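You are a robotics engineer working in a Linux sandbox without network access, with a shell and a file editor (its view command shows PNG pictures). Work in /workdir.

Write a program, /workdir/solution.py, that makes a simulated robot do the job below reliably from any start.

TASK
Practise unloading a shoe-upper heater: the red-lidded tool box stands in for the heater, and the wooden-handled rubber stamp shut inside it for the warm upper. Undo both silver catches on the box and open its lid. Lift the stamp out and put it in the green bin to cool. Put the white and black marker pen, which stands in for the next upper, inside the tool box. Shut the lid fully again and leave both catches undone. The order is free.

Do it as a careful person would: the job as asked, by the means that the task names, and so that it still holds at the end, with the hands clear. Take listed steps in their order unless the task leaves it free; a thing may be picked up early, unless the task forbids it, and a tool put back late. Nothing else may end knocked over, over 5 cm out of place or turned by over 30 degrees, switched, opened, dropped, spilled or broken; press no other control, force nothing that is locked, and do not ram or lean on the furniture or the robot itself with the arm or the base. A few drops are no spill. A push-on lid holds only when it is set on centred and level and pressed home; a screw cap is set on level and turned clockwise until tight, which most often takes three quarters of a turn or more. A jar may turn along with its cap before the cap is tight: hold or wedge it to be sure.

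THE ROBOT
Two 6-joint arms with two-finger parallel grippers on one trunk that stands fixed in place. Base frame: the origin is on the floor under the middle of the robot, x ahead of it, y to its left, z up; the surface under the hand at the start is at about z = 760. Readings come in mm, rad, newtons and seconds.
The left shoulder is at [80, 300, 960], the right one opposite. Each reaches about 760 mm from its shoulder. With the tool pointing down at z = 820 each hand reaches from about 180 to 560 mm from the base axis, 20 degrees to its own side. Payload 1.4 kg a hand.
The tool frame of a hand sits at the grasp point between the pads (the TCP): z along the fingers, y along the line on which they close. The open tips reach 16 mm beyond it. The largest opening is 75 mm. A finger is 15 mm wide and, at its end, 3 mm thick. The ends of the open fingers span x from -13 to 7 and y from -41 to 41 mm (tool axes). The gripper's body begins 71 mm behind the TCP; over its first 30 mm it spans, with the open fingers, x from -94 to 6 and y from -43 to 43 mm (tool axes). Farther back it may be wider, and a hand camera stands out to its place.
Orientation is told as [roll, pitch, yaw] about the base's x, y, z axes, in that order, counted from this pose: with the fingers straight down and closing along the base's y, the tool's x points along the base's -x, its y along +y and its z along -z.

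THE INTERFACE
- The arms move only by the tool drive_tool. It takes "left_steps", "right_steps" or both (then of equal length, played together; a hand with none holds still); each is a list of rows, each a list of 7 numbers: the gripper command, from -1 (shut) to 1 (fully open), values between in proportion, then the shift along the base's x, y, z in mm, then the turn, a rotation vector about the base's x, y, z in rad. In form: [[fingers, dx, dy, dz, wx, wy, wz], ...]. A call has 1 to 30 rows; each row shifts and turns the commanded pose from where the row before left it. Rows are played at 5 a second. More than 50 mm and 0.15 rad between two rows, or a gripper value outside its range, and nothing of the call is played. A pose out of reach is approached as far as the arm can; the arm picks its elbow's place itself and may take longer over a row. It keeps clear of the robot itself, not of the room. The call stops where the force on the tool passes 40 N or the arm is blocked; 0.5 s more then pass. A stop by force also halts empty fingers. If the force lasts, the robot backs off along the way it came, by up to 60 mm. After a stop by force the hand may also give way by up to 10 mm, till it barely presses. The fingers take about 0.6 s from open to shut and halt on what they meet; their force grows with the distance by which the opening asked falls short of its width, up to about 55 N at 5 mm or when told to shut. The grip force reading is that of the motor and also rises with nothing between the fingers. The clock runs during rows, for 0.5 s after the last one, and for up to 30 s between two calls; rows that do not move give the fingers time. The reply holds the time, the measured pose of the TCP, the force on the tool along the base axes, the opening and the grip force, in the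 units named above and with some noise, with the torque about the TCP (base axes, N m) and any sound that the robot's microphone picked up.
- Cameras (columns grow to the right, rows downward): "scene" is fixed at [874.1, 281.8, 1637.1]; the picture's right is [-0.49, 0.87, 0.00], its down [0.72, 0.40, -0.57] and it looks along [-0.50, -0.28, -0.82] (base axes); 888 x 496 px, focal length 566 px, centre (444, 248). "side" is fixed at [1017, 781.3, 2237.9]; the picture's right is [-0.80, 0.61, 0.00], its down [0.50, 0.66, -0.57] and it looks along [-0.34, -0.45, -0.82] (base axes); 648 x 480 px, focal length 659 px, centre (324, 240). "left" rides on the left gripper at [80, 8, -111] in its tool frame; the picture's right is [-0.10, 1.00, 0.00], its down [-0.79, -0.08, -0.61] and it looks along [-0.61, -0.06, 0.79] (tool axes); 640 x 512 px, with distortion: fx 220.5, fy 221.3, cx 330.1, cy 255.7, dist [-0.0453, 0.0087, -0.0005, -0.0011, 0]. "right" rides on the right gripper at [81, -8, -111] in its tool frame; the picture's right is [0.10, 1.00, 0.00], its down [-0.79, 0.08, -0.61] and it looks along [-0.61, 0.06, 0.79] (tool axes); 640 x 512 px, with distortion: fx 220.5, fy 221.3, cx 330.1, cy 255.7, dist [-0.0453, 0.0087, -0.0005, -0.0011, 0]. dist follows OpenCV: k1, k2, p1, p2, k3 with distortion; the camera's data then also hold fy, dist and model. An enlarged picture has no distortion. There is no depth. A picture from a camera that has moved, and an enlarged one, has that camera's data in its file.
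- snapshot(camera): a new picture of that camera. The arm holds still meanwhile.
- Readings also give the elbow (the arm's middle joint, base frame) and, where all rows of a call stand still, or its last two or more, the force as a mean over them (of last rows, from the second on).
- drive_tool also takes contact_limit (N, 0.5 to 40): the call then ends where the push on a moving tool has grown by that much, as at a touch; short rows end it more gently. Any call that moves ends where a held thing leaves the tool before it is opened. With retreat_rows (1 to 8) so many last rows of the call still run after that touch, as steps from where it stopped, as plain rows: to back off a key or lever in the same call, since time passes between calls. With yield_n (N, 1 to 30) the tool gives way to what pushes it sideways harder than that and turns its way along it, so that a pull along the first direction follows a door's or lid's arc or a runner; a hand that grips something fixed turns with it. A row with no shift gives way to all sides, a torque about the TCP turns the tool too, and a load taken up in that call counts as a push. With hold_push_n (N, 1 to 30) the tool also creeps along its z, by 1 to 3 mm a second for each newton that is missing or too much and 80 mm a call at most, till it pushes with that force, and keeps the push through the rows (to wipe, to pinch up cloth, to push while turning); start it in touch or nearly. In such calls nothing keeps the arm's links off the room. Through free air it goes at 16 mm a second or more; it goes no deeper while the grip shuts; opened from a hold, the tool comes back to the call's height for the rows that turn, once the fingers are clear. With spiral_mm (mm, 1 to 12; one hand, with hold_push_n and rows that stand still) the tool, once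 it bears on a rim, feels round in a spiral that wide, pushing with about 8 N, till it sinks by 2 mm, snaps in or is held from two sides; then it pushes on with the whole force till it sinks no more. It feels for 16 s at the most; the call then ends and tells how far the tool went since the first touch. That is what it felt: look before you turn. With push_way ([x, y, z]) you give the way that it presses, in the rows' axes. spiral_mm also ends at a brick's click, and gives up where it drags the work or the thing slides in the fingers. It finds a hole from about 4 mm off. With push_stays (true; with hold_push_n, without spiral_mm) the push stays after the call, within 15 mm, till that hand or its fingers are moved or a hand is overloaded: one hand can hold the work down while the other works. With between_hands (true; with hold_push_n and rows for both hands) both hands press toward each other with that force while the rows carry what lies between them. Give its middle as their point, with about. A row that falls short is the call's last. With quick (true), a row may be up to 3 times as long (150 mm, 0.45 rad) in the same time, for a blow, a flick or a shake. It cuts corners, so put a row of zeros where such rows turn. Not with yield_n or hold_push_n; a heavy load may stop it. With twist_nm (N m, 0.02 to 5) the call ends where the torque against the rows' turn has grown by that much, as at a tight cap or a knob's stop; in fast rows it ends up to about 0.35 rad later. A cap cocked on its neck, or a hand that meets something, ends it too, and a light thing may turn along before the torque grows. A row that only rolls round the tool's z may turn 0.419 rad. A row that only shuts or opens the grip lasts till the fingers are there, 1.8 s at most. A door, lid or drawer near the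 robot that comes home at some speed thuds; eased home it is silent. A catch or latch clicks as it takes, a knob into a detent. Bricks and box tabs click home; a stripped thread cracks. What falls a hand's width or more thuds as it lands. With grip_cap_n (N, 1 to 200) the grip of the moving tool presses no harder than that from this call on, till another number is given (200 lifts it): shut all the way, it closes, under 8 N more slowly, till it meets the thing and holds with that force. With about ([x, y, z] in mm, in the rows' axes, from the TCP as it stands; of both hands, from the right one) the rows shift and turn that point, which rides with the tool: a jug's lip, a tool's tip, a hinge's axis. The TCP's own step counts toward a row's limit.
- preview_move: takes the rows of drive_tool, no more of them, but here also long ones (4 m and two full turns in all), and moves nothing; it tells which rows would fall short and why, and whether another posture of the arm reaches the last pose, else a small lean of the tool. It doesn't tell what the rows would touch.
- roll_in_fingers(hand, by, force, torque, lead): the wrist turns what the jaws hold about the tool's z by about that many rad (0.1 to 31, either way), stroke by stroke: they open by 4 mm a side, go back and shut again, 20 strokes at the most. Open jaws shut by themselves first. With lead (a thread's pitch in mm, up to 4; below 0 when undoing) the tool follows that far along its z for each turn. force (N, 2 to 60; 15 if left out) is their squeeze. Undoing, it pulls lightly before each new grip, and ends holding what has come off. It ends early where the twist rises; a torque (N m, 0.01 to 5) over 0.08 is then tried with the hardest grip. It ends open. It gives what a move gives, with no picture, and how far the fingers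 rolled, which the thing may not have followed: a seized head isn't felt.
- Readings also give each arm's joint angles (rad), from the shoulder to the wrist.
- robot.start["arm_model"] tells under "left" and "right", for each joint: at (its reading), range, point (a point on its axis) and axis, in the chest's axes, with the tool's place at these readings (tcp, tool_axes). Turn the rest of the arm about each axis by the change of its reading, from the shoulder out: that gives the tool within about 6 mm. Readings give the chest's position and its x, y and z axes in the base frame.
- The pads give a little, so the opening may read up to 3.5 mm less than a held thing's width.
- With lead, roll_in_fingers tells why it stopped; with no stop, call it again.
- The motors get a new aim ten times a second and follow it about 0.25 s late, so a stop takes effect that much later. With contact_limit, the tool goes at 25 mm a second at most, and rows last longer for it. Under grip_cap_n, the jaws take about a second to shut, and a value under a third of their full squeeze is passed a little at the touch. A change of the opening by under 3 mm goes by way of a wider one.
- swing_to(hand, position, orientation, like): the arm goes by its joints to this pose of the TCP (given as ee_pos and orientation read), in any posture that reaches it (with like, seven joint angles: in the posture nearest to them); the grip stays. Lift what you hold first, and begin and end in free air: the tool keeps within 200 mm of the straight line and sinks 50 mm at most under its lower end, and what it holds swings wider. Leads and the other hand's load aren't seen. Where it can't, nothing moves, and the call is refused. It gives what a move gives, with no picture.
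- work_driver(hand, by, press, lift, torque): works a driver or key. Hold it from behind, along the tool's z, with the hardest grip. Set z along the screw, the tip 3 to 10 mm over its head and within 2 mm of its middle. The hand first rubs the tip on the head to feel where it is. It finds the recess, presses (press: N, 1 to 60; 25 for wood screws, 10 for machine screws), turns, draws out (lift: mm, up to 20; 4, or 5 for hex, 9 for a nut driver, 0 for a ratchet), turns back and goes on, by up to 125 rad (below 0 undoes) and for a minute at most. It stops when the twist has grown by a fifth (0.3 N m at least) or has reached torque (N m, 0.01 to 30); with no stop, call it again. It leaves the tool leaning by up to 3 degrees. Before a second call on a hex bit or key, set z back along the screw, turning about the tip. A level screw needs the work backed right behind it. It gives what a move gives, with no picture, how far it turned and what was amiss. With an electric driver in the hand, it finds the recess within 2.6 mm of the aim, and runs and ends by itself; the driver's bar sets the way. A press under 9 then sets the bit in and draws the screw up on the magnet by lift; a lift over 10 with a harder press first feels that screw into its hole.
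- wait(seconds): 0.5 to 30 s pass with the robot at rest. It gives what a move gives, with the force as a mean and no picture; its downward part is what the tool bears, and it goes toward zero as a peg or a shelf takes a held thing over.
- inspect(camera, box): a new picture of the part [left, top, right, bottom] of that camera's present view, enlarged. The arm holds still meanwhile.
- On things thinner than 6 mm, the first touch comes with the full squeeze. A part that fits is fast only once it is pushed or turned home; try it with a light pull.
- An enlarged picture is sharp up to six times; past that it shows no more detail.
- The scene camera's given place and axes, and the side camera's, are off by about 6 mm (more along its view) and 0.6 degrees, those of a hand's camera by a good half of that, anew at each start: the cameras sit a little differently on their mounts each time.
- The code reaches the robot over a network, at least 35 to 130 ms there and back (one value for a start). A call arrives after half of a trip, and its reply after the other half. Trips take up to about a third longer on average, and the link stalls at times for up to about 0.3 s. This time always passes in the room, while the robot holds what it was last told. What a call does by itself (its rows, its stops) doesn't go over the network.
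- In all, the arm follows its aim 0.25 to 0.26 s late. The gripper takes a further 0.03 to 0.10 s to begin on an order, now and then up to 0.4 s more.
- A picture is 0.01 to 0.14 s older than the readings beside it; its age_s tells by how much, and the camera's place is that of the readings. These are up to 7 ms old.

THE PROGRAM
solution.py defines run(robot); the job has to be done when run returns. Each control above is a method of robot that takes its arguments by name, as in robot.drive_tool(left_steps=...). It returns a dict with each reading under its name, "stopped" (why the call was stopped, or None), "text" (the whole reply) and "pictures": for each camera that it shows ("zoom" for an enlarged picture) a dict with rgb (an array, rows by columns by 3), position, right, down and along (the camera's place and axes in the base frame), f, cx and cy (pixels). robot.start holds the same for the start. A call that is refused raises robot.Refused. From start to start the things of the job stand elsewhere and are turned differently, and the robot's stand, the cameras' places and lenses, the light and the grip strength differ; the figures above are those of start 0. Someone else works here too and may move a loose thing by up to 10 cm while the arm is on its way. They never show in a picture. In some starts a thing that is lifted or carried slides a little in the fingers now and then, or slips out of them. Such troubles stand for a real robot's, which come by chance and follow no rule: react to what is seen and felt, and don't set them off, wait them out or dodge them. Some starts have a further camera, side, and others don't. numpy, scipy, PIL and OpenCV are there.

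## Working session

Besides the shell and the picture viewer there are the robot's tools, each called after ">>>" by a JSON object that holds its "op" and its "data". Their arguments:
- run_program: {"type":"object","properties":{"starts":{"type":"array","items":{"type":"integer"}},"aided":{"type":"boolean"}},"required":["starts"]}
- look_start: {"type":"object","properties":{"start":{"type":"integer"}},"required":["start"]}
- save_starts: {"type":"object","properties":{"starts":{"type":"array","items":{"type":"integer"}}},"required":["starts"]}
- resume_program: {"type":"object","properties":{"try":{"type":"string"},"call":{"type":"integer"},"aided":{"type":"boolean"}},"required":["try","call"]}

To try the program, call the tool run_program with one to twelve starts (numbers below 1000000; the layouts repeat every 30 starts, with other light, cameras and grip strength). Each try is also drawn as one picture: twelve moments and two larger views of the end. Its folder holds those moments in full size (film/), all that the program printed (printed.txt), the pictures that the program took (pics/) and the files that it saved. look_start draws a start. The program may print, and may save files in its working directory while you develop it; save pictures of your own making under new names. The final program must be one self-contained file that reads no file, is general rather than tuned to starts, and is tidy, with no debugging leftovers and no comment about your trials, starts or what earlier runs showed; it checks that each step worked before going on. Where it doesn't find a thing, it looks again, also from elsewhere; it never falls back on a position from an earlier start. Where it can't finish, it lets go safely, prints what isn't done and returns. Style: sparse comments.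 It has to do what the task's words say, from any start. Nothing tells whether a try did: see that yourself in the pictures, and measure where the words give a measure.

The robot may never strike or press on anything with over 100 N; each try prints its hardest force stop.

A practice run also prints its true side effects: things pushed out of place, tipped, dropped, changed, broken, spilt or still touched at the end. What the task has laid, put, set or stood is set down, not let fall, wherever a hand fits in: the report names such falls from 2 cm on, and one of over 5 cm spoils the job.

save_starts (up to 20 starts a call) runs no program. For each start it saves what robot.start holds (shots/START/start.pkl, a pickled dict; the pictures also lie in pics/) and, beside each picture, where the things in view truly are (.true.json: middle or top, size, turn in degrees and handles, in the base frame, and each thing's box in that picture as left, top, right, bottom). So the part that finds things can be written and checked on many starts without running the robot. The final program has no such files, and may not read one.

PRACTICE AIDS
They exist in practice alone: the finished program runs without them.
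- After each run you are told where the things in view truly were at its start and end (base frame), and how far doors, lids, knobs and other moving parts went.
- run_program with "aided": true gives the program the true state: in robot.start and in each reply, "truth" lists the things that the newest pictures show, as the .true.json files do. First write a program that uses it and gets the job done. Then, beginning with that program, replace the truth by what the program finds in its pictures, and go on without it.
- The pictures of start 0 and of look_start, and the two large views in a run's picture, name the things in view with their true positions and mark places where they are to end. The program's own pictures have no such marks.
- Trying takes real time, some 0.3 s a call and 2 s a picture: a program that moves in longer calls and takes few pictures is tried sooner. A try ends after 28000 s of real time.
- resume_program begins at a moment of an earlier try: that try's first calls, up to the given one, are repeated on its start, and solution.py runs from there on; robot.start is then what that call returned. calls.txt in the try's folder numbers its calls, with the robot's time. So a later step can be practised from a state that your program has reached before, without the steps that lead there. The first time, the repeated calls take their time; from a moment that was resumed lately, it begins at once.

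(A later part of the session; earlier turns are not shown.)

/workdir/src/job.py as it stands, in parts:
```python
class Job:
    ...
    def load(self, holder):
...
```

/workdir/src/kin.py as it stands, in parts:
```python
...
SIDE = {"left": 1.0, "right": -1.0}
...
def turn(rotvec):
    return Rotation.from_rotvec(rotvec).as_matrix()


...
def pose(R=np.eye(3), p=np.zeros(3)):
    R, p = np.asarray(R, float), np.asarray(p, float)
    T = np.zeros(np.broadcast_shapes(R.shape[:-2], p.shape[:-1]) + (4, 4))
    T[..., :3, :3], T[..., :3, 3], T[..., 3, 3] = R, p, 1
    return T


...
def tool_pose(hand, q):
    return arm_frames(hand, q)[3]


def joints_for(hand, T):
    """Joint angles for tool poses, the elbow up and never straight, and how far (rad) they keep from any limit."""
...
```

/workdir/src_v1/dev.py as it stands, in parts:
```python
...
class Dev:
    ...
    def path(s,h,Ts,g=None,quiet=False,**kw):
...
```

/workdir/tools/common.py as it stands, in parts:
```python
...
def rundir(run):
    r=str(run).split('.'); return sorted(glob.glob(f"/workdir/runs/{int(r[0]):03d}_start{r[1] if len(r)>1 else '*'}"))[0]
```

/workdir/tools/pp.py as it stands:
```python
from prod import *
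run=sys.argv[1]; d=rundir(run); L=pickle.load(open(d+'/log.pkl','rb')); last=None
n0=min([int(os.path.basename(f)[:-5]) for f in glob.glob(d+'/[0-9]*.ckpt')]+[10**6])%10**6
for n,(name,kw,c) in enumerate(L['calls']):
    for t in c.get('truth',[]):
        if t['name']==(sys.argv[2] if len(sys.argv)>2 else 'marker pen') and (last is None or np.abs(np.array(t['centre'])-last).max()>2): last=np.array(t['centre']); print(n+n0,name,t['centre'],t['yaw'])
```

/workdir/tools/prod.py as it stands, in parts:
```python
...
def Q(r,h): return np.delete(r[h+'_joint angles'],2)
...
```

```bash
cd /workdir && ./nn 40.54 | grep -v "again\|green bin\|checkpoint\|come_to\|stamp\|marker\|grasp\|place " | cut -c1-150 | sed -n 1,90p
```

```text
31 catch 112.0 2.99 box [579.7 -8.2] -135.1 true [576 -11] -135.0 [0.1, 0.1, -0.0] 4.44
39 snap 5 [112.3 -143.6 120.4]
46 catch 112.0 2.55 box [581.4 -8.8] -135.1 true [576 -11] -135.0 [0.1, 0.1, -0.0] 4.54
56 snap 8 [114.3 -173.1 82.9]
63 catch 112.0 0.85 box [582.4 -8.7] -135.1 true [577 -11] -135.0 [0.1, 80.0, -0.0] 2.59
69 catch -112.0 2.78 box [584.2 -9.3] -135.2 true [577 -11] -135.0 [0.1, 80.0, -0.0] 4.79
79 snap 6.5 [-112.3 -142.2 126.5]
86 catch -112.0 0.82 box [584.5 -8.3] -135.3 true [577 -11] -135.0 [80.0, 80.0, -0.0] 0.97
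87 stroke left [0 -90 0 0 80]
99 @ ('lift', 4) tip [0.6 -100.4 139.1] depth 1 a 4.3 lag [-12.7 -42] 75.3 
100 @ ('lift', 10) tip [1.8 -98.8 163.5] depth 0 a 10.9 lag [-6 -24.2] 75.3 
101 @ ('lift', 20) tip [2.4 -90.9 192.9] depth 0 a 19.3 lag [-5.8 -26.2] 75.3 
102 @ ('carry', 32, 14) tip [0.7 -56.6 251] depth 2 a 37.6 lag [-3.9 -13.3] 75.3 
103 @ ('carry', 20, (2)) tip [1.7 -87.2 199.3] depth 1 a 21.2 lag [-2.5 -17.6] 75.3 
104 @ ('carry', 10, (2)) tip [1 -94.9 169.7] depth 2 a 12.7 lag [-6.8 -27.6] 75.3 
105 @ ('carry', 4, (2)) tip [2.8 -98.3 141.5] depth 3 a 5.1 lag [-12.7 -36.6] 75.3 
106 @ ('carry', 2, (2)) tip [0.4 -98.9 134.7] depth 3 a 3.2 lag [-11 -28] 75.3 
107 heard thud
107 @ ('carry', 2, (-2)) tip [-2 -99.3 146.3] depth 1 a 6.2 lag [-7.3 -16.8] 75.3 
108 @ down tip [-2.6 -95 137.4] depth 7 a 4.2 lag [12.1 34.2] 74.6 
109 @ ('carry', 2, (-9)) tip [-2 -100.2 156.6] depth 0 a 9.0 lag [2.3 -2.4] 75.1 
111 @ down tip [-0.9 -113.9 112.1] depth 0 a -3.1 lag [1.7 7.6] 75.1 
117 read_lid [0.95, 0.06]
117 place_box [3, 3, 0.012] box [589.4 -13.6] -135.7 true [583.4 -13.7] -136.0 [80.0, 80.0, -0.0]
117 TROUBLE the finger doesn't get past the lid's lip
122 catch 112.0 0.88 box [589.4 -13.5] -135.7 true [583.4 -13.7] -136.0 [80.0, 80.0, -0.0] 0.69
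127 catch -112.0 0.84 box [589.5 -13.7] -135.7 true [583.4 -13.7] -136.0 [80.0, 80.0, -0.0] 1.62
127 stroke left [0 -90 0 0 88]
141 @ ('lift', 4) tip [-0.4 -100.1 145.5] depth 1 a 6.0 lag [-13.1 -36] 75.1 
142 @ ('lift', 10) tip [-0.1 -98.6 164.3] depth 0 a 11.1 lag [-6 -23.9] 75.1 
143 @ ('lift', 20) tip [1.7 -91.3 191.8] depth 0 a 19.0 lag [-7.4 -28.6] 75.1 
144 @ ('carry', 32, 14) tip [-0.4 -56.6 252.3] depth 1 a 38.1 lag [-3.8 -12.4] 75.1 
145 @ ('carry', 20, (1)) tip [1.6 -89.2 198.2] depth 0 a 20.8 lag [-3.5 -18.8] 75.1 
146 @ ('carry', 10, (1)) tip [1.2 -97 165.4] depth 1 a 11.5 lag [-8.4 -33.7] 75.1 
147 @ ('carry', 4, (1)) tip [2.1 -100 139.3] depth 2 a 4.4 lag [-13.4 -39.5] 75.1 
148 @ ('carry', 2, (1)) tip [2 -99.7 135.2] depth 2 a 3.3 lag [-11.7 -28.5] 75.1 
149 heard thud
149 @ ('carry', 2, (-3)) tip [-1.8 -98.5 150.1] depth 2 a 7.4 lag [-5.2 -13.8] 75.1 
151 @ down tip [-4.5 -97.8 137.3] depth 4 a 4.0 lag [11 34.1] 74.9 
152 @ ('carry', 2, (-10)) tip [-3.2 -101.3 159.3] depth 0 a 9.7 lag [2 -0.4] 75.1 
154 @ down tip [0.1 -115.5 110.4] depth 0 a -3.5 lag [2.2 8.4] 75.1 
160 read_lid [0.95, 0.07]
160 place_box [3, 3, 0.012] box [594.1 -16.8] -136.2 true [587.4 -17.7] -136.0 [80.0, 80.0, -0.0]
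160 TROUBLE the finger doesn't get past the lid's lip
165 catch 112.0 0.9 box [594 -16.8] -136.2 true [587.4 -17.7] -136.0 [80.0, 80.0, -0.0] 0.68
170 catch -112.0 0.85 box [594.2 -16.9] -136.2 true [587.4 -17.7] -136.0 [80.0, 80.0, -0.0] 1.54
170 stroke left [0 -90 0 0 72]
182 @ ('lift', 4) tip [0.7 -101 140.3] depth 0 a 4.5 lag [-13 -41.6] 75.1 
183 @ ('lift', 10) tip [-0.8 -97.9 168.5] depth 0 a 12.3 lag [-5.4 -19.9] 75.1 
184 @ ('lift', 20) tip [1.6 -90.4 193] depth 0 a 19.4 lag [-5 -23.7] 75.1 
185 @ ('carry', 32, 14) tip [-0.2 -56.7 250.6] depth 2 a 37.5 lag [-3.9 -14.2] 75.1 
186 @ ('carry', 20, (2)) tip [0.9 -87.1 198.8] depth 1 a 21.1 lag [-2.4 -18.4] 75.1 
187 @ ('carry', 10, (2)) tip [0.3 -94.8 168.6] depth 2 a 12.5 lag [-6.2 -28.5] 75.1 
188 @ ('carry', 4, (2)) tip [2 -97.4 142.3] depth 4 a 5.4 lag [-11.9 -36.7] 75.1 
189 @ ('carry', 2, (2)) tip [1.6 -98.2 134.7] depth 4 a 3.3 lag [-10.6 -28.5] 75.1 
190 heard thud
190 @ ('carry', 2, (-2)) tip [-1.2 -99.2 141.6] depth 2 a 5.0 lag [-6.5 -22] 75.1 
191 @ down tip [-3.4 -96 137.6] depth 6 a 4.2 lag [11.1 34.8] 74.8 
192 @ ('carry', 2, (-9)) tip [-3.1 -102 157.1] depth 0 a 9.0 lag [0.4 -2.7] 74.9 
194 @ down tip [0.3 -114.3 109.8] depth 0 a -3.7 lag [2 8.3] 74.9 
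200 read_lid [0.95, 0.07]
200 place_box [3, 3, 0.012] box [599.7 -20.4] -136.8 true [593.7 -20.5] -137.0 [80.0, 80.0, -0.0]
200 TROUBLE the finger doesn't get past the lid's lip
205 catch 112.0 0.9 box [599.7 -20.4] -136.8 true [593.7 -20.5] -137.0 [80.0, 80.0, -0.0] 0.71
210 catch -112.0 0.84 box [599.8 -20.5] -136.8 true [593.7 -20.5] -137.0 [80.0, 80.0, -0.0] 1.67
210 stroke left [0 -90 0 0 72]
223 @ ('lift', 4) tip [0.4 -100.4 142.8] depth 1 a 5.3 lag [-13.1 -39.7] 74.9 
224 @ ('lift', 10) tip [1 -97.8 168.5] depth 0 a 12.3 lag [-5.3 -20.2] 74.9 
225 @ ('lift', 20) tip [2 -89.9 195.5] depth 0 a 20.1 lag [-5.7 -25.7] 74.9 
226 @ ('carry', 32, 14) tip [-1.1 -56.3 250.5] depth 3 a 37.4 lag [-3.4 -14.6] 74.9 
227 @ ('carry', 20, (3)) tip [2 -85 199.7] depth 3 a 21.3 lag [-1.3 -17.8] 74.9 
228 @ ('carry', 10, (3)) tip [0.9 -93.6 167] depth 4 a 12.1 lag [-5.1 -28.5] 74.9 
229 @ ('carry', 4, (3)) tip [3.7 -96.5 140.6] depth 5 a 5.0 lag [-11.8 -38.6] 74.9 
230 @ ('carry', 2, (3)) tip [2.1 -96.5 134.8] depth 5 a 3.4 lag [-9.6 -29] 74.9 
231 heard thud
231 @ ('carry', 2, (-1)) tip [-0.5 -99 139.5] depth 2 a 4.4 lag [-6.7 -24.3] 74.9 
232 @ down tip [-2 -94.4 137.3] depth 7 a 4.2 lag [11.9 34.6] 74.6 
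233 @ ('carry', 2, (-8)) tip [-3 -100.4 158.6] depth 0 a 9.5 lag [1.2 -1] 75.0 
235 @ down tip [0.9 -111.5 111.3] depth 0 a -3.4 lag [2.8 7.5] 75.0 
241 read_lid [0.96, 0.07]
241 place_box [3, 3, 0.012] box [606.8 -24.8] -137.6 true [599.7 -25.5] -137.0 [80.0, 80.0, -0.0]
241 TROUBLE the finger doesn't get past the lid's lip
241 slide right 20 40 10 180
251 handle 22.1 [1.3 -0.3 1.2]
252 slid 22.1 [24.3 -14.6 4.2] [-14.5 1.3 -1.6]
253 slid 22.2 [32.6 -13.2 10.5] [-8.9 -0 -1.1]
261 read_lid [0.9, 0.06]
261 place_box [3, 3, 0.012] box [587.3 -13.2] -137.2 true [580.7 -14.5] -137.0 [80.0, 80.0, -0.0]
267 catch 112.0 0.91 box [587.3 -13.3] -137.2 true [580.7 -14.5] -137.0 [80.0, 80.0, -0.0] 0.71
272 catch -112.0 0.84 box [587.3 -13.3] -137.2 true [580.7 -14.5] -137.0 [80.0, 80.0, -0.0] 1.6
```

```bash
cd /workdir/tools && cat > jq.py <<'E'
from prod import *
np.set_printoptions(precision=3,suppress=True,linewidth=220)
d=rundir(sys.argv[1]); a,b=int(sys.argv[2]),int(sys.argv[3])
C=pickle.load(open(d+'/log.pkl','rb'))['calls']
n0=min([int(os.path.basename(f)[:-5]) for f in glob.glob(d+'/[0-9]*.ckpt')]+[10**6])%10**6
aim={h:tool_pose(h,Q(C[0][2],h)) for h in SIDE}
if n0: aim={h:tool_pose(h,q) for h,q in pickle.load(open(f'{d}/{n0}.ckpt','rb'))['rig']['aim'].items()}
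h='left'
for i,(n,kw,c) in enumerate(C,n0):
    if n not in('drive_tool','wait'): continue
    if n=='drive_tool':
        h='left' if 'left_steps' in kw else 'right'
        for r in kw[h+'_steps']: aim[h]=pose(turn(r[4:])@aim[h][:3,:3],aim[h][:3,3]+r[1:4])
    q=joints_for(h,aim[h])[0]
    if a<=i<=b: print(i,h[0],n[0],f"{len(kw.get(h+'_steps',[])):2d}",c['time_s'],'aim',q.round(2),'err',np.degrees(Q(c,h)-q).round(1),(tool_pose(h,Q(c,h))[:3,3]-aim[h][:3,3]).round(0),'F',np.round(c[h+'_wrist_force']),round(c[h+'_opening']),(c['stopped'] or '')[:20])
    if c['stopped']: aim={h:tool_pose(h,Q(c,h)) for h in SIDE}
E
python3 jq.py 40.24 0 122
```

```text
7 l w  0 3.5 aim [-0.    0.46  1.6   1.07  1.58 -0.01] err [-0.  -0.  -0.   0.   0.   0.1] [-0. -0. -0.] F [-1.  0. -1.] 75 
9 l w  0 6.0 aim [-0.    0.46  1.6   1.07  1.58 -0.01] err [-0.  -0.  -0.   0.   0.   0.1] [-0. -0. -0.] F [0. 1. 0.] 75 
11 l d 11 9.5 aim [-0.15 -0.16  1.54  1.26  1.56  0.01] err [ 0.4  0.2  0.9 -0.8  0.3  0.3] [ 2. -1. -4.] F [ 3. -1.  1.] 75 
12 r d  9 11.9 aim [ 0.35  0.03  1.64  1.2   1.6  -0.34] err [-0.4  0.7 -0.3  0.  -0.3  0.2] [ 2. -1. -2.] F [2. 0. 1.] 75 
13 r w  0 13.3 aim [ 0.35  0.03  1.64  1.2   1.6  -0.34] err [-0.4  0.7 -0.3  0.  -0.3  0.2] [ 2. -1. -2.] F [ 1.  0. -0.] 75 
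15 r d 13 16.7 aim [ 0.37  0.14  1.56  1.04  1.71 -1.63] err [-0.3 -0.3  0.1  0.4 -0.4  0.3] [-2. -2. -0.] F [-4. -2. -2.] 75 
16 r w  0 18.1 aim [ 0.37  0.14  1.56  1.04  1.71 -1.63] err [-0.3 -0.3  0.1  0.4 -0.4  0.3] [-2. -2. -0.] F [-3. -1. -1.] 75 
18 r d 20 22.9 aim [-0.14 -0.16  1.54  1.25  1.59 -0.05] err [ 0.2  0.4  0.1 -0.1  0.1 -0.1] [ 1.  0. -2.] F [-2. -0. -3.] 75 
19 l d 16 26.7 aim [ 0.51  0.51  0.96  1.16  1.47 -0.93] err [-0.4 -0.2 -0.2  0.6 -0.   0.4] [-1.  4.  2.] F [-6.  3. -4.] 75 
20 l w  0 28.1 aim [ 0.51  0.51  0.96  1.16  1.47 -0.93] err [-0.4 -0.2 -0.2  0.6 -0.   0.4] [-1.  4.  2.] F [-5.  4. -4.] 75 
22 l d 11 31.3 aim [0.91 0.58 1.03 1.22 2.22 0.16] err [-0.4 -1.   0.8 -0.8 -0.7 -0.6] [1. 2. 3.] F [-2.  4. -3.] 75 
23 l w  0 32.7 aim [0.91 0.58 1.03 1.22 2.22 0.16] err [-0.4 -1.   0.7 -0.8 -0.7 -0.6] [1. 2. 3.] F [-2.  4. -2.] 75 
27 l d 13 41.3 aim [ 0.64  0.12  1.89  0.42  1.47 -0.1 ] err [ 0.3  0.4 -0.2  0.4  0.6  0.4] [-1. -0. -3.] F [ 3. -4.  1.] 75 
30 l w  0 42.9 aim [ 0.64  0.12  1.89  0.42  1.47 -0.1 ] err [ 0.3  0.4 -0.2  0.4  0.6  0.4] [-1. -0. -3.] F [ 3. -3.  1.] 75 
32 l d  3 49.0 aim [ 0.64  0.12  1.89  0.42  1.47 -0.1 ] err [ 0.1  0.2  0.2 -0.1  0.3  0.2] [-1.  0. -3.] F [ 2. -2.  0.] 0 
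33 l d  8 51.2 aim [ 0.65  0.31  1.84  0.3   1.48 -0.07] err [-0.2 -0.6  0.9 -0.1  0.1 -0.7] [-2.  4. -1.] F [-3.  3.  1.] 0 
34 l w  0 52.5 aim [ 0.65  0.31  1.84  0.3   1.48 -0.07] err [-0.2 -0.6  0.9 -0.1  0.1 -0.7] [-2.  4. -1.] F [-4.  3.  1.] 0 
36 l d  1 53.8 aim [ 0.66  0.33  1.81  0.33  1.47 -0.06] err [-0.2 -0.7  1.2 -1.   0.1 -0.4] [-0.  3. -0.] F [-3.  3. -0.] 0 
37 l d  1 54.6 aim [ 0.66  0.33  1.8   0.34  1.48 -0.07] err [-0.2 -0.5  1.  -0.9 -0.3  0. ] [-0.  1. -0.] F [-3.  3. -0.] 0 
38 l d  6 56.3 aim [ 0.66  0.34  1.87  0.26  1.48 -0.06] err [-0.2 -0.7 -0.6  0.2 -0.2 -0.1] [ 3. -1.  9.] F [ 1. -0.  2.] 0 
39 l d  1 57.1 aim [ 0.66  0.36  1.88  0.3   1.47 -0.07] err [-0.2 -1.6 -1.4 -2.1  0.1  0.2] [15. -9. 24.] F [-0.  1.  7.] 0 
40 l d  1 57.9 aim [ 0.66  0.37  1.9   0.35  1.48 -0.07] err [-0.1 -2.4 -1.9 -4.9  0.3 -0.1] [ 27. -19.  37.] F [0. 0. 8.] 0 
41 l d  1 58.6 aim [ 0.65  0.38  1.9   0.38  1.48 -0.06] err [-0.1 -3.  -2.2 -6.7  0.2 -0.5] [ 35. -25.  45.] F [ 4. -1. 10.] 0 
42 l d  1 59.4 aim [ 0.65  0.39  1.91  0.41  1.48 -0.06] err [-0.2 -3.5 -1.4 -4.2  0.4 -0.2] [ 26. -17.  38.] F [-1.  2.  6.] 0 
43 l d  6 61.6 aim [ 0.64  0.17  2.    0.29  1.46 -0.08] err [-0.4 -0.9 -2.  -4.8  0.1  0.1] [ 24. -14.  30.] F [ 2. -2.  1.] 0 
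44 l d  6 63.4 aim [ 0.66  0.32  1.81  0.33  1.48 -0.06] err [-0.5 -2.  -0.9 -5.7 -0.  -0.5] [ 23. -12.  35.] F [-6.  5. -2.] 0 
45 l d  9 65.8 aim [ 0.65  0.33  1.91  0.25  1.47 -0.07] err [-0.3 -2.2 -1.9 -5.4  0.6 -0.2] [ 28. -16.  42.] F [ 2. -1.  6.] 0 
46 l d 15 69.3 aim [ 0.64  0.34  2.05  0.09  1.46 -0.08] err [ 0.  -4.3 -2.8 -8.8  0.5  0.2] [ 41. -30.  73.] F [-2.  0.  7.] 0 
47 l d  8 71.5 aim [ 0.64  0.16  1.82  0.47  1.46 -0.08] err [-0.3 -0.1 -2.  -5.3  0.4 -0. ] [ 24. -14.  26.] F [-0. -0. -2.] 0 
48 l w  0 72.9 aim [ 0.64  0.16  1.82  0.47  1.46 -0.08] err [-0.3 -0.1 -2.  -5.3  0.4 -0. ] [ 24. -14.  26.] F [-0.  0. -3.] 0 
50 l d  3 75.5 aim [ 0.64  0.16  1.82  0.47  1.46 -0.08] err [-0.3 -0.2 -2.  -5.   0.3 -0. ] [ 23. -13.  26.] F [-0. -0. -1.] 75 
51 l d 12 78.5 aim [ 0.12  0.54  1.32  0.72  1.11 -0.49] err [ 0.3 -1.6 -1.4 -6.2 -2.1  3.5] [ 23. -13.  36.] F [-6. -0. -1.] 75 
54 l w  0 80.1 aim [ 0.12  0.54  1.32  0.72  1.11 -0.49] err [ 0.3 -1.5 -1.6 -6.1 -2.1  3.5] [ 23. -13.  36.] F [-6.  1. -2.] 75 
56 l d  3 86.0 aim [ 0.12  0.54  1.32  0.72  1.11 -0.49] err [ 0.3 -1.2 -1.9 -5.8 -2.5  3.4] [ 23. -14.  35.] F [ 0. -0.  1.] 0 
57 l d 10 88.6 aim [ 0.17  0.66  1.29  0.6   1.15 -0.44] err [-0.1 -2.  -1.3 -5.7 -2.6  3.4] [ 22. -12.  40.] F [4. 0. 2.] 0 
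58 l w  0 90.0 aim [ 0.17  0.66  1.29  0.6   1.15 -0.44] err [-0.1 -2.  -1.3 -5.7 -2.6  3.4] [ 22. -12.  39.] F [-0.  1.  1.] 0 
60 l d  1 91.4 aim [ 0.17  0.7   1.3   0.65  1.17 -0.45] err [-0.  -2.1 -1.5 -5.8 -2.8  2.9] [ 26. -14.  39.] F [-0.  1.  2.] 0 
61 l d  1 92.2 aim [ 0.17  0.7   1.3   0.65  1.17 -0.45] err [ 0.  -2.1 -1.8 -5.8 -2.6  2.9] [ 27. -14.  40.] F [2. 1. 2.] 0 
62 l d  1 93.0 aim [ 0.17  0.7   1.31  0.65  1.17 -0.45] err [ 0.1 -2.1 -1.8 -5.4 -2.5  2.9] [ 26. -14.  40.] F [5. 2. 2.] 0 
63 l d  1 94.0 aim [ 0.17  0.7   1.31  0.65  1.17 -0.45] err [ 0.2 -2.2 -1.5 -5.4 -2.5  2.9] [ 25. -15.  39.] F [ 1. -0.  2.] 0 
64 l d  1 94.8 aim [ 0.16  0.7   1.27  0.65  1.17 -0.45] err [ 0.1 -1.8 -0.4 -5.  -2.4  2.9] [ 18. -13.  29.] F [-10.   1.  -3.] 0 
65 l d  9 97.1 aim [ 0.17  0.68  1.33  0.57  1.15 -0.44] err [-0.  -2.  -1.3 -4.9 -1.6  3.7] [ 22. -10.  36.] F [-1.  2.  3.] 0 
66 l d  1 98.1 aim [ 0.17  0.7   1.34  0.6   1.17 -0.44] err [-0.2 -3.4 -1.  -7.7 -2.3  3.4] [ 32. -12.  52.] F [-6.  3.  2.] 0 
67 l d  1 98.8 aim [ 0.17  0.72  1.35  0.64  1.18 -0.44] err [-0.  -3.5 -0.1 -6.8 -2.6  3.1] [ 27. -14.  43.] F [2. 0. 1.] 0 
68 l d  1 99.6 aim [ 0.16  0.73  1.35  0.66  1.2  -0.44] err [ 0.1 -3.7 -0.1 -6.9 -2.7  2.8] [ 28. -15.  44.] F [-6.  0.  1.] 0 
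69 l d  1 100.3 aim [ 0.16  0.74  1.36  0.69  1.21 -0.44] err [ 0.2 -4.3 -0.7 -8.  -3.1  2.6] [ 36. -18.  52.] F [-3.  1.  2.] 0 
70 l d  1 101.2 aim [ 0.16  0.75  1.37  0.73  1.21 -0.44] err [ 0.1 -4.9 -0.3 -6.1 -2.1  2.4] [ 31. -13.  49.] F [ 3. -0.  3.] 0 
71 l d  6 103.0 aim [ 0.11  0.53  1.47  0.57  1.11 -0.48] err [ 0.5 -0.5 -2.  -5.8 -2.   3.9] [ 25. -15.  29.] F [ 7. -2.  1.] 0 
72 l d  6 104.8 aim [ 0.17  0.67  1.27  0.63  1.15 -0.44] err [-0.  -1.7 -1.2 -6.1 -2.7  3. ] [ 23. -13.  37.] F [-4.  1.  0.] 0 
73 l d  9 107.1 aim [ 0.16  0.67  1.37  0.55  1.15 -0.44] err [ 0.5 -2.  -1.7 -8.1 -2.7  3.6] [ 32. -20.  46.] F [ 4. -1.  1.] 0 
74 l d 16 110.9 aim [ 0.14  0.66  1.53  0.4   1.14 -0.46] err [  0.5  -3.8  -2.  -12.2  -3.4   3.7] [ 50. -24.  75.] F [ 3. -1.  4.] 0 
75 l d  8 113.0 aim [ 0.13  0.54  1.28  0.75  1.13 -0.47] err [ 0.6 -0.3 -1.  -6.7 -2.6  3.4] [ 22. -18.  23.] F [-4. -1. -4.] 0 
76 l w  0 114.4 aim [ 0.13  0.54  1.28  0.75  1.13 -0.47] err [ 0.6 -0.3 -1.  -6.7 -2.6  3.4] [ 22. -18.  23.] F [-0. -1. -3.] 0 
78 l d  3 116.1 aim [ 0.13  0.54  1.28  0.75  1.13 -0.47] err [ 0.6 -0.3 -1.4 -6.3 -2.2  3.5] [ 22. -17.  25.] F [-1. -0. -2.] 75 
79 l d 22 121.3 aim [ 0.41  0.28  2.39 -0.65  1.22 -1.67] err [ -3.2  -0.3 -10.4  10.7 -10.9  -2. ] [ 25. -14.  39.] F [0. 0. 2.] 75 
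82 l w  0 123.0 aim [ 0.41  0.28  2.39 -0.65  1.22 -1.67] err [ -3.2  -0.3 -10.4  10.7 -10.9  -2.1] [ 25. -14.  39.] F [ 0. -0.  2.] 75 
84 l d 11 125.9 aim [ 0.43  0.46  2.35 -0.79  1.24 -1.66] err [ -3.7  -3.1 -10.3   7.1 -12.   -3.3] [ 35. -17.  72.] F [-1.  3.  5.] 74 
85 l w  0 127.3 aim [ 0.43  0.46  2.35 -0.79  1.24 -1.66] err [ -3.7  -3.1 -10.3   7.1 -12.   -3.3] [ 35. -17.  72.] F [-2.  3.  5.] 74 
87 l d  1 128.2 aim [ 0.44  0.49  2.37 -0.82  1.26 -1.64] err [ -3.5  -4.1 -10.2   4.4 -11.   -3.3] [ 42. -20.  89.] F [-0.  2.  7.] 74 
88 l d  1 128.9 aim [ 0.44  0.49  2.37 -0.82  1.26 -1.64] err [ -3.5  -4.1 -10.2   4.4 -11.   -3.3] [ 42. -20.  89.] F [-1.  2.  7.] 74 
89 l d  1 129.7 aim [ 0.44  0.49  2.37 -0.82  1.26 -1.64] err [ -3.5  -4.1 -10.2   4.4 -11.   -3.3] [ 42. -20.  89.] F [-1.  2.  7.] 74 
90 l d  1 130.5 aim [ 0.44  0.49  2.37 -0.82  1.26 -1.64] err [ -3.5  -4.1 -10.2   4.4 -11.   -3.3] [ 42. -20.  89.] F [0. 2. 6.] 74 
91 l d  1 131.2 aim [ 0.44  0.49  2.37 -0.82  1.26 -1.64] err [ -3.5  -4.1 -10.2   4.4 -11.   -3.3] [ 42. -20.  89.] F [-0.  2.  7.] 74 
92 l d 17 135.2 aim [ 0.45  0.51  2.27 -0.76  1.26 -1.65] err [ -3.8  -2.8 -10.2   6.3 -11.6  -2.8] [ 36. -15.  74.] F [-1.  3.  6.] 74 
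93 l d  1 136.1 aim [ 0.45  0.51  2.26 -0.76  1.25 -1.66] err [ -3.8  -2.4  -9.6   6.4 -11.1  -2.5] [ 34. -13.  67.] F [-6.  4.  4.] 74 
94 l d  2 137.0 aim [ 0.45  0.45  2.23 -0.79  1.25 -1.67] err [ -3.    1.1 -10.1  10.1 -10.9  -1.6] [ 24. -15.  24.] F [-2.  2. -3.] 74 
95 l d 10 139.6 aim [ 0.45  0.4   2.22 -0.74  1.25 -1.67] err [ -3.3   1.2 -10.7  10.1 -11.5  -2. ] [ 25. -14.  30.] F [ 3. -1. -2.] 74 
96 l d 12 142.6 aim [ 0.4   0.36  2.43 -0.78  1.22 -1.67] err [ -3.1  -0.4  -9.5  11.  -11.4  -2.7] [ 22. -17.  29.] F [ 3. -1. -1.] 74 
97 l d  3 143.7 aim [ 0.4   0.36  2.43 -0.78  1.22 -1.67] err [ -3.1  -0.4  -9.5  11.  -11.4  -2.7] [ 22. -17.  29.] F [ 4. -1. -2.] 74 
100 l w  0 145.2 aim [ 0.4   0.36  2.43 -0.78  1.22 -1.67] err [ -3.2  -0.4  -9.4  11.  -11.4  -2.7] [ 22. -16.  28.] F [ 2. -2. -3.] 74 
102 l d 21 150.9 aim [ 0.65  0.21  1.78  0.47  1.48 -0.06] err [-0.4 -1.4 -2.  -4.4  0.2 -0.8] [ 22. -11.  34.] F [-1.  2.  1.] 74 
105 l w  0 152.5 aim [ 0.65  0.21  1.78  0.47  1.48 -0.06] err [-0.4 -1.4 -2.  -4.4  0.1 -0.8] [ 22. -11.  34.] F [-2.  3. -1.] 74 
107 l d 12 155.7 aim [ 0.13  0.57  1.27  0.74  1.12 -0.47] err [ 0.4 -1.5 -1.4 -6.3 -1.9  3.5] [ 23. -14.  35.] F [-7.  0. -3.] 74 
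110 l w  0 157.3 aim [ 0.13  0.57  1.27  0.74  1.12 -0.47] err [ 0.4 -1.5 -1.4 -6.3 -1.9  3.5] [ 23. -14.  35.] F [-6. -1. -1.] 74 
112 l d 22 162.7 aim [ 0.42  0.3   2.36 -0.64  1.23 -1.67] err [ -3.1  -0.6 -10.3  11.3 -11.   -1.9] [ 22. -15.  38.] F [0. 1. 2.] 74 
115 l w  0 164.3 aim [ 0.42  0.3   2.36 -0.64  1.23 -1.67] err [ -3.1  -0.6 -10.3  11.3 -11.   -1.9] [ 22. -15.  38.] F [1. 1. 2.] 74 
117 l d 10 167.1 aim [ 0.43  0.47  2.34 -0.79  1.24 -1.66] err [ -3.4  -3.3  -9.9   6.6 -11.6  -3.1] [ 34. -19.  74.] F [-2.  2.  6.] 74 
118 l w  0 168.4 aim [ 0.43  0.47  2.34 -0.79  1.24 -1.66] err [ -3.4  -3.3  -9.9   6.6 -11.6  -3.1] [ 34. -19.  74.] F [0. 2. 6.] 74 
120 l d  1 170.0 aim [ 0.44  0.5   2.36 -0.81  1.26 -1.64] err [ -3.8  -3.9  -9.9   2.3 -12.1  -4. ] [ 42. -20.  95.] F [-0. -0. -0.] 74 stopped in row 1 (le
122 l d  3 172.0 aim [ 0.37  0.43  2.19 -0.77  1.05 -1.71] err [ 0.  -0.   0.   0.2  0.   0. ] [-0.  0. -1.] F [-2. -0.  1.] 74 
```

```bash
cd /workdir/tools && python3 - <<'E'
from prod import *
import re,collections
C=pickle.load(open('../runs/040_start24/log.pkl','rb'))['calls']
for i in (41,42,43): print(i,C[i][2]['text'].split('\n')[:3],C[i][2]['text'].split('\n')[17:], [k for k in C[i][2] if not k.startswith(('left','right'))]); print(np.round(C[i][1]['left_steps'],3))
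cnt=collections.Counter(); ex={}
for f in sorted(glob.glob('/workdir/runs/0[34]*/log.pkl')):
    for i,(n,kw,c) in enumerate(pickle.load(open(f,'rb'))['calls']):
        for l in c.get('text','').split('\n'):
            k=re.sub(r'[-\d.]+','#',l)[:150]; k=re.sub(r'\[.*','',k); cnt[k]+=1; ex[k]=(f.split('/')[-2],i)
for k,v in cnt.items(): print(v,k,ex[k])
E
```

```text
41 ['time_s: 58.6', 'left_ee_pos: [414.8, 13.6, 901.3]', 'left_orientation: [-0.031, -0.686, -0.747]'] ["left joints allow a turn about the tool's z of: [2.094, -2.094]", 'chest position: [-0.2, 0.1, 960.1]', 'chest axes: [[1.0, 0.0, 0.0002], [0.0, 1.0, -0.0001], [-0.0002, 0.0001, 1.0]]'] ['stopped', 'text', 'time_s', 'chest position', 'chest axes', 'truth', 'pictures']
[[-1.   -9.25  7.18 -8.68  0.03  0.04  0.01]]
42 ['time_s: 59.4', 'left_ee_pos: [399.7, 27.6, 887.9]', 'left_orientation: [-0.038, -0.597, -0.733]'] ["left joints allow a turn about the tool's z of: [2.094, -2.094]", 'chest position: [-0.2, 0.1, 960.1]', 'chest axes: [[1.0, 0.0, 0.0001], [0.0, 1.0, -0.0001], [-0.0001, 0.0001, 1.0]]'] ['stopped', 'text', 'time_s', 'chest position', 'chest axes', 'truth', 'pictures']
[[-1.   -6.06  5.6  -5.75  0.03  0.03  0.  ]]
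43 ['time_s: 61.6', 'left_ee_pos: [410.9, 25.6, 950.3]', 'left_orientation: [-0.024, -0.824, -0.75]'] ["left joints allow a turn about the tool's z of: [1.92, -2.094]", 'chest position: [-0.1, -0.0, 960.1]', 'chest axes: [[1.0, 0.0, 0.0], [0.0, 1.0, 0.0], [0.0, 0.0, 1.0]]'] ['stopped', 'text', 'time_s', 'chest position', 'chest axes', 'truth', 'pictures']
[[-1.    3.85 -2.2   9.08 -0.02 -0.03 -0.  ]
 [-1.    6.68 -3.68 17.35 -0.04 -0.05 -0.  ]
 [-1.    8.99 -4.56 27.84 -0.06 -0.08 -0.  ]
 [-1.   -3.35  3.16  8.35 -0.02 -0.02 -0.  ]
 [-1.   -2.04  1.89  4.71 -0.01 -0.01 -0.  ]
 [-1.   -0.84  0.78  1.88 -0.   -0.   -0.  ]]
3389 taken ('040_start54', 457)
7506 time_s: # ('040_start54', 458)
7506 left_ee_pos:  ('040_start54', 458)
7506 left_orientation:  ('040_start54', 458)
7506 left_wrist_force:  ('040_start54', 458)
7506 left_torque:  ('040_start54', 458)
7506 left_opening: # ('040_start54', 458)
7506 left_grasp_force: # ('040_start54', 458)
7506 left_joint angles:  ('040_start54', 458)
7506 left_elbow:  ('040_start54', 458)
7506 right_ee_pos:  ('040_start54', 458)
7506 right_orientation:  ('040_start54', 458)
7506 right_wrist_force:  ('040_start54', 458)
7506 right_torque:  ('040_start54', 458)
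7506 right_opening: # ('040_start54', 458)
7506 right_grasp_force: # ('040_start54', 458)
7506 right_joint angles:  ('040_start54', 458)
7506 right_elbow:  ('040_start54', 458)
5085 left joints allow a turn about the tool's z of:  ('040_start54', 458)
7506 chest position:  ('040_start54', 458)
7506 chest axes:  ('040_start54', 458)
1685 left_mean force:  ('040_start54', 454)
1685 right_mean force:  ('040_start54', 454)
30 heard: thud ('040_start54', 231)
1873 right joints allow a turn about the tool's z of:  ('040_start54', 442)
4 left hand out of reach, approached as far as the arm can: row # (row #: the arm can't take that pose from this posture; short by # mm and # rad) ('040_start39', 514)
3 stopped in row # (left hand): the held thing left the tool; the commanded pose is now the measured one ('039_start24', 98)
298 stops so far: #, the hardest at # N ('036_start24', 295)
2 stopped in row # (left hand): the force on the tool passed its limit at # N (the readings are from after the stop); the commanded pose is now the meas ('036_start24', 33)
2 left hand out of reach, approached as far as the arm can: row # (row #: joint # at its end (# is at the shoulder); short by # mm and # rad) ('035_start57', 265)
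1 left hand out of reach, approached as far as the arm can: row # (row #: the arm is stretched; short by # mm and # rad) ('036_start24', 113)
3 stopped in row # (right hand): the held thing left the tool; the commanded pose is now the measured one ('040_start39', 178)
4 right hand out of reach, approached as far as the arm can: row # (row #: joint # at its end (# is at the shoulder); short by # mm and # rad) ('036_start24', 273)
549 stops so far: # ('040_start24', 330)
1 stopped in row # (left hand): the arm was blocked; the commanded pose is now the measured one ('039_start24', 105)
2 stopped in row # (left hand): the arm was blocked (hand on something outside); the commanded pose is now the measured one ('040_start24', 120)
```

```bash
cd /workdir && python3 - <<'E'
import glob,re
for f in sorted(glob.glob('runs/0*/notes.txt')):
    r=f.split('/')[1]
    if int(r[:3])<27: continue
    cur=None
    for l in open(f):
        l=l.replace('np.int64','').replace('np.float64','')
        if ' stroke ' in l: st=l.split('stroke')[1].strip()
        m=re.search(r"@ \('(lift|carry)', (\d+)(, 14)?\) tip \[(.*?)\] depth (\d+) a (\S+) lag \[(.*?)\]",l)
        if m:
            t=[float(x) for x in m[4].split()]; g=[float(x) for x in m[7].split()]
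            s=f"{t[1]:6.1f} {t[2]:4.0f} l{g[0]:3.0f} {g[1]:3.0f}"
            if m[2]=='4' and m[1]=='lift': cur=[r[1:3]+'.'+r[9:].ljust(3),st[:1],st.split('.')[1].strip().ljust(3),s]
            elif cur:
                cur.append(s)
                if m[2]=='32': print(' | '.join(cur),'D',m[5]); cur=None
E
./nn 40.54 272 300 | cut -c1-150; cd tools; python3 jq.py 40.54 92 104; python3 pp.py 40.54 "tool box" | head -20
```

```text
27.2   | l | 90  | -105.9  136 l-10 -26 | -101.7  158 l -3 -13 |  -92.0  191 l -5 -14 |  -58.4  233 l -4 -17 D 13
27.3   | l | -90 | -103.1  138 l-11 -40 |  -99.8  160 l -3 -24 |  -91.5  186 l -2 -27 |  -57.0  232 l -1 -27 D 15
27.4   | l | 90  | -103.7  135 l-11 -44 |  -99.6  161 l -3 -23 |  -91.4  188 l -2 -26 |  -56.4  232 l -0 -28 D 15
27.5   | l | -90 | -102.8  133 l-13 -48 |  -97.5  159 l -3 -28 |  -88.9  191 l -1 -24 |  -57.5  231 l -3 -32 D 15
27.7   | l | -90 | -103.0  138 l-12 -43 |  -99.9  162 l -4 -24 |  -91.0  190 l -4 -25 |  -57.4  231 l -2 -30 D 15
27.8   | l | -90 | -102.7  140 l-13 -38 |  -99.6  161 l -4 -24 |  -90.5  190 l -4 -26 |  -57.1  233 l -2 -28 D 14
32.10  | l | -90 | -100.8  142 l-11 -33 |  -99.1  160 l -4 -22 |  -89.5  190 l -2 -19 |  -57.7  232 l -3 -26 D 14
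32.11  | l | 90  | -104.4  133 l -9 -34 |  -99.9  157 l -1 -18 |  -91.4  187 l -1 -18 |  -56.0  232 l -1 -22 D 16
32.12  | l | 90  | -102.2  137 l -7 -25 |  -98.8  158 l -1 -13 |  -90.8  189 l -1 -13 |  -57.2  233 l -3 -19 D 14
32.13  | l | 90  | -103.3  137 l -8 -25 | -100.3  158 l -2 -13 |  -91.7  188 l -2 -15 |  -56.6  233 l -2 -18 D 15
32.14  | l | -90 | -102.4  137 l-12 -44 |  -99.0  160 l -4 -26 |  -91.6  189 l -3 -24 |  -57.6  230 l -2 -32 D 16
32.6   | l | 90  | -101.0  140 l -7 -22 |  -99.5  160 l -2 -12 |  -91.8  190 l -3 -12 |  -60.0  244 l -7  -8 D 4
32.6   | l | 90  | -101.7  139 l -8 -24 |  -98.3  162 l -1 -11 |  -91.2  192 l -2 -10 |  -57.8  234 l -4 -18 D 13
32.7   | l | -90 | -103.3  136 l-12 -44 |  -99.9  160 l -4 -26 |  -91.2  188 l -3 -28 |  -57.7  230 l -2 -31 D 15
32.9   | l | -90 | -102.1  136 l-14 -42 |  -98.4  162 l -4 -23 |  -90.4  190 l -2 -22 |  -57.6  232 l -4 -29 D 14
33.6   | l | 90  | -101.7  138 l -8 -24 |  -99.6  161 l -2 -11 |  -91.0  192 l -2 -10 |  -58.0  246 l -5  -6 D 5
33.6   | l | 90  | -102.2  139 l -8 -23 |  -99.2  161 l -2 -11 |  -90.6  192 l -2 -10 |  -58.1  233 l -4 -19 D 13
34.15  | l | -90 | -102.3  137 l-12 -45 |  -98.4  162 l -3 -25 |  -90.9  187 l -2 -25 |  -58.0  233 l -3 -30 D 13
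34.16  | l | 90  | -104.5  132 l-10 -34 | -100.4  158 l -2 -17 |  -90.7  190 l -2 -17 |  -56.6  232 l -1 -21 D 15
34.17  | l | -90 | -104.0  134 l-11 -46 | -100.5  157 l -3 -28 |  -91.5  187 l -4 -29 |  -58.3  231 l -2 -29 D 14
34.18  | l | -90 | -102.7  139 l-12 -39 |  -99.6  160 l -4 -24 |  -91.1  189 l -3 -22 |  -57.7  232 l -3 -29 D 14
34.20  | l | -90 | -105.6  134 l-13 -43 | -101.3  158 l -5 -24 |  -91.6  189 l -5 -23 |  -58.1  231 l -3 -28 D 14
34.27  | l | 90  | -102.0  134 l-12 -42 |  -97.2  160 l -3 -23 |  -87.8  187 l -0 -24 |  -53.2  230 l  1 -31 D 20
34.27  | l | 90  | -102.0  133 l-12 -43 |  -96.1  163 l -2 -20 |  -88.9  189 l -1 -21 |  -53.6  233 l  0 -27 D 18
35.19  | l | -90 | -103.1  136 l-12 -42 |  -99.4  163 l -4 -22 |  -91.2  190 l -3 -24 |  -57.4  232 l -2 -28 D 14
35.21  | l | 90  | -103.0  138 l -7 -23 |  -99.6  160 l -1  -9 |  -90.7  191 l -2  -9 |  -56.8  232 l -2 -18 D 15
35.22  | l | 90  | -103.4  135 l -8 -26 |  -99.0  160 l -1 -10 |  -90.6  191 l -2 -10 |  -57.5  232 l -3 -18 D 14
35.23  | l | -90 | -104.2  134 l-12 -43 | -100.4  157 l -4 -26 |  -90.5  189 l -3 -22 |  -56.6  234 l -1 -25 D 14
35.26  | l | -90 | -102.9  141 l-13 -37 |  -99.6  162 l -5 -22 |  -91.3  191 l -6 -26 |  -57.3  236 l -3 -25 D 12
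35.28  | l | -90 | -103.2  135 l-13 -46 |  -99.6  160 l -5 -27 |  -90.6  189 l -4 -30 |  -57.8  231 l -3 -32 D 15
35.57  | l | 90  | -102.6  135 l-11 -41 |  -99.6  158 l -5 -25 |  -89.8  189 l -4 -26 |  -57.2  231 l -3 -28 D 15
36.0   | l | -90 | -102.9  136 l-11 -42 |  -99.7  159 l -3 -25 |  -90.3  187 l -3 -28 |  -57.7  230 l -2 -30 D 15
36.24  | l | -90 | -102.5  137 l-15 -44 |  -95.2  169 l -3 -19 |  -86.9  198 l -0 -17 |  -52.1  243 l  1 -21 D 13
36.25  | l | -90 | -103.4  138 l-12 -41 | -100.3  159 l -4 -26 |  -91.2  188 l -4 -27 |  -57.6  231 l -2 -29 D 15
36.26  | l | -90 | -103.2  139 l-13 -38 | -100.0  162 l -5 -22 |  -91.4  189 l -5 -25 |  -57.1  231 l -3 -29 D 15
36.27  | l | 90  | -103.0  133 l-14 -43 |  -98.7  158 l -4 -26 |  -90.1  187 l -4 -27 |  -55.4  230 l -1 -30 D 18
36.29  | l | -90 | -103.2  137 l-13 -41 |  -98.7  160 l -3 -24 |  -92.0  188 l -3 -23 |  -57.6  232 l -3 -28 D 14
36.87  | l | 90  | -102.1  139 l-12 -38 |  -99.0  160 l -4 -23 |  -91.8  188 l -5 -26 |  -57.3  233 l -3 -27 D 14
39.24  | l | -90 | -103.1  135 l-16 -47 |  -99.1  159 l -6 -29 |  -90.3  189 l -4 -26 |  -55.7  233 l -3 -31 D 16
39.28  | l | -90 | -102.7  136 l-13 -44 |  -98.7  162 l -4 -25 |  -91.1  189 l -4 -28 |  -57.8  232 l -3 -30 D 14
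39.34  | l | 90  | -105.1  128 l-11 -50 |  -97.9  170 l -2 -14 |  -93.7  180 l -3 -35 |  -54.7  255 l -1  -7 D 1
39.34  | l | 90  | -105.3  128 l-11 -51 |  -98.5  169 l -3 -16 |  -91.2  196 l -4 -20 |  -55.0  256 l -2  -6 D 0
39.34  | l | 90  | -105.7  128 l-12 -51 |  -98.6  168 l -3 -16 |  -92.0  203 l -6 -12 |  -56.1  254 l -3  -7 D 0
39.34  | l | 90  | -102.9  141 l-10 -38 | -100.6  162 l -4 -22 |  -91.7  190 l -3 -25 |  -59.2  232 l -2 -29 D 13
39.48  | l | -90 | -102.8  138 l-12 -40 | -100.1  162 l -5 -22 |  -90.1  192 l -3 -21 |  -57.1  232 l -2 -28 D 15
40.117 | l | 90  | -105.0  136 l-15 -41 | -100.5  160 l -6 -24 |  -90.7  190 l -5 -26 |  -57.1  234 l -3 -27 D 14
40.24  | l | -90 | -103.2  135 l-17 -47 |  -98.9  161 l -6 -27 |  -90.7  191 l -5 -27 |  -57.1  233 l -4 -31 D 14
40.34  | l | 90  | -103.6  134 l-11 -44 | -100.6  156 l -3 -28 |  -92.4  185 l -3 -27 |  -57.0  234 l -1 -26 D 14
40.39  | l | -90 | -103.1  137 l-15 -41 |  -99.3  161 l -5 -25 |  -91.8  190 l -5 -23 |  -58.1  231 l -4 -30 D 14
40.47  | l | -90 | -104.5  133 l-12 -47 | -100.1  159 l -3 -26 |  -91.9  186 l -3 -31 |  -58.1  229 l -1 -32 D 16
40.54  | l | -90 | -100.4  139 l-13 -42 |  -98.8  164 l -6 -24 |  -90.9  193 l -6 -26 |  -56.6  251 l -4 -13 D 2
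40.54  | l | -90 | -100.1  146 l-13 -36 |  -98.6  164 l -6 -24 |  -91.3  192 l -7 -29 |  -56.6  252 l -4 -12 D 1
40.54  | l | -90 | -101.0  140 l-13 -42 |  -97.9  168 l -5 -20 |  -90.4  193 l -5 -24 |  -56.7  251 l -4 -14 D 2
40.54  | l | -90 | -100.4  143 l-13 -40 |  -97.8  168 l -5 -20 |  -89.9  196 l -6 -26 |  -56.3  250 l -3 -15 D 3
40.54  | l | -90 | -101.6  140 l-14 -42 |  -97.7  164 l -5 -24 |  -89.6  193 l -5 -26 |  -57.9  233 l -5 -31 D 13
272 come_to_box 5 True
272 catch -112.0 0.84 box [587.3 -13.3] -137.2 true [580.7 -14.5] -137.0 [80.0, 80.0, -0.0] 1.6
272 stroke left [0 -90 0 0 88]
277 come_to_box 4 True
285 @ ('lift', 4) tip [0.7 -101.6 139.6] depth 0 a 4.3 lag [-14.2 -41.7] 75.0 
286 @ ('lift', 10) tip [1.5 -97.7 163.7] depth 0 a 11.0 lag [-5.1 -24.3] 75.0 
287 @ ('lift', 20) tip [2.1 -89.6 193.4] depth 1 a 19.4 lag [-4.8 -26.1] 75.0 
288 @ ('carry', 32, 14) tip [-0.4 -57.9 233.1] depth 13 a 31.6 lag [-4.7 -30.7] 75.0 
289 @ ('carry', 44, (20)) tip [-0.4 -25.2 270.6] depth 17 a 44.6 lag [-4.4 -16.3] 58.5 
290 @ ('carry', 54, (20)) tip [-1.4 2 292.4] depth 21 a 53.1 lag [-2.9 -20.4] 39.7 
291 @ ('carry', 62, (23)) tip [-0.8 29.9 308.8] depth 28 a 60.1 lag [-1.6 -16.3] 23.8 
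292 @ pinch tip [-1.6 30.4 308.6] depth 29 a 59.9 lag [-0.5 -20.8] 15.1 
293 @ ('swing', 72, (28.0)) tip [-1 68.1 329.6] depth 0 a 79.6 lag [-1.7 3.4] 9.2 
294 @ ('swing', 80, (28.0)) tip [-0.9 95.7 334.2] depth 9 a 84.7 lag [-2.3 7.2] 9.2 
295 @ ('swing', 87.5, (28.0)) tip [-1.3 122.7 335.5] depth 22 a 88.6 lag [-1.9 7.1] 10.2 
296 @ ('swing', 95, (28.0)) tip [-2.5 150.8 336.8] depth 47 a 89.4 lag [-0 7.4] 12.9 
93 l d  7 136.1 aim [ 0.42  0.46  2.36 -0.82  1.23 -1.66] err [-0.2 -0.3  0.4  0.4 -0.3 -0.2] [-2.  2. -1.] F [-3.  2.  1.] 75 
94 l w  0 137.4 aim [ 0.42  0.46  2.36 -0.82  1.23 -1.66] err [-0.2 -0.3  0.4  0.4 -0.3 -0.2] [-2.  2. -1.] F [-2.  2.  3.] 75 
96 l d  7 140.2 aim [ 0.44  0.5   2.28 -0.77  1.25 -1.65] err [-0.4 -0.7  0.3 -0.1 -0.4 -0.4] [0. 2. 4.] F [-3.  2.  1.] 75 
97 l d  1 140.9 aim [ 0.45  0.5   2.27 -0.77  1.25 -1.65] err [-0.2 -0.2  0.6  0.1  0.2 -0.3] [-2.  3. -2.] F [ 1.  0. -2.] 75 
98 l d  2 141.9 aim [ 0.44  0.44  2.25 -0.81  1.23 -1.66] err [0.  1.6 1.3 3.1 0.5 0.6] [-11.   7. -36.] F [-1. -0. -8.] 75 
99 l d  1 142.7 aim [ 0.45  0.39  2.23 -0.75  1.25 -1.67] err [-0.1  1.7  1.2  4.4 -0.1  0.9] [-12.   6. -42.] F [-3.  2. -9.] 75 
100 l d  6 144.4 aim [ 0.43  0.44  2.32 -1.04  1.21 -1.6 ] err [ 0.1 -0.1  0.4  5.2  0.7  0.2] [ -5.   4. -24.] F [ 2. -2. -2.] 75 
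101 l d  6 146.2 aim [ 0.44  0.46  2.31 -1.19  1.21 -1.55] err [-0.   0.1  1.3  3.8  0.2  0. ] [ -5.   3. -26.] F [-4.  2.  0.] 75 
102 l d 10 148.8 aim [ 0.47  0.42  2.14 -0.98  1.26 -1.54] err [-0.4  0.4  1.3  0.  -0.8 -0. ] [ -3.   3. -13.] F [-3.  4. -3.] 75 
103 l d 11 151.5 aim [ 0.44  0.47  2.31 -1.19  1.21 -1.55] err [ 0.1 -0.   0.5  3.4  0.4  0.4] [ -2.   1. -18.] F [-1.  0. -0.] 75 
104 l d  8 153.7 aim [ 0.43  0.44  2.3  -1.02  1.23 -1.61] err [ 0.1  0.8  1.3  2.6 -0.4  1.1] [ -8.   2. -28.] F [-1.  0. -2.] 75 
0 start [575.0, -9.0, 821.0] -135.0
102 drive_tool [581.0, -13.0, 821.0] -136.0
144 drive_tool [586.0, -16.0, 821.0] -136.0
185 drive_tool [591.0, -19.0, 821.0] -137.0
226 drive_tool [598.0, -23.0, 821.0] -137.0
252 drive_tool [583.0, -14.0, 821.0] -137.0
253 drive_tool [579.0, -12.0, 821.0] -137.0
291 drive_tool [576.0, -10.0, 821.0] -137.0
```

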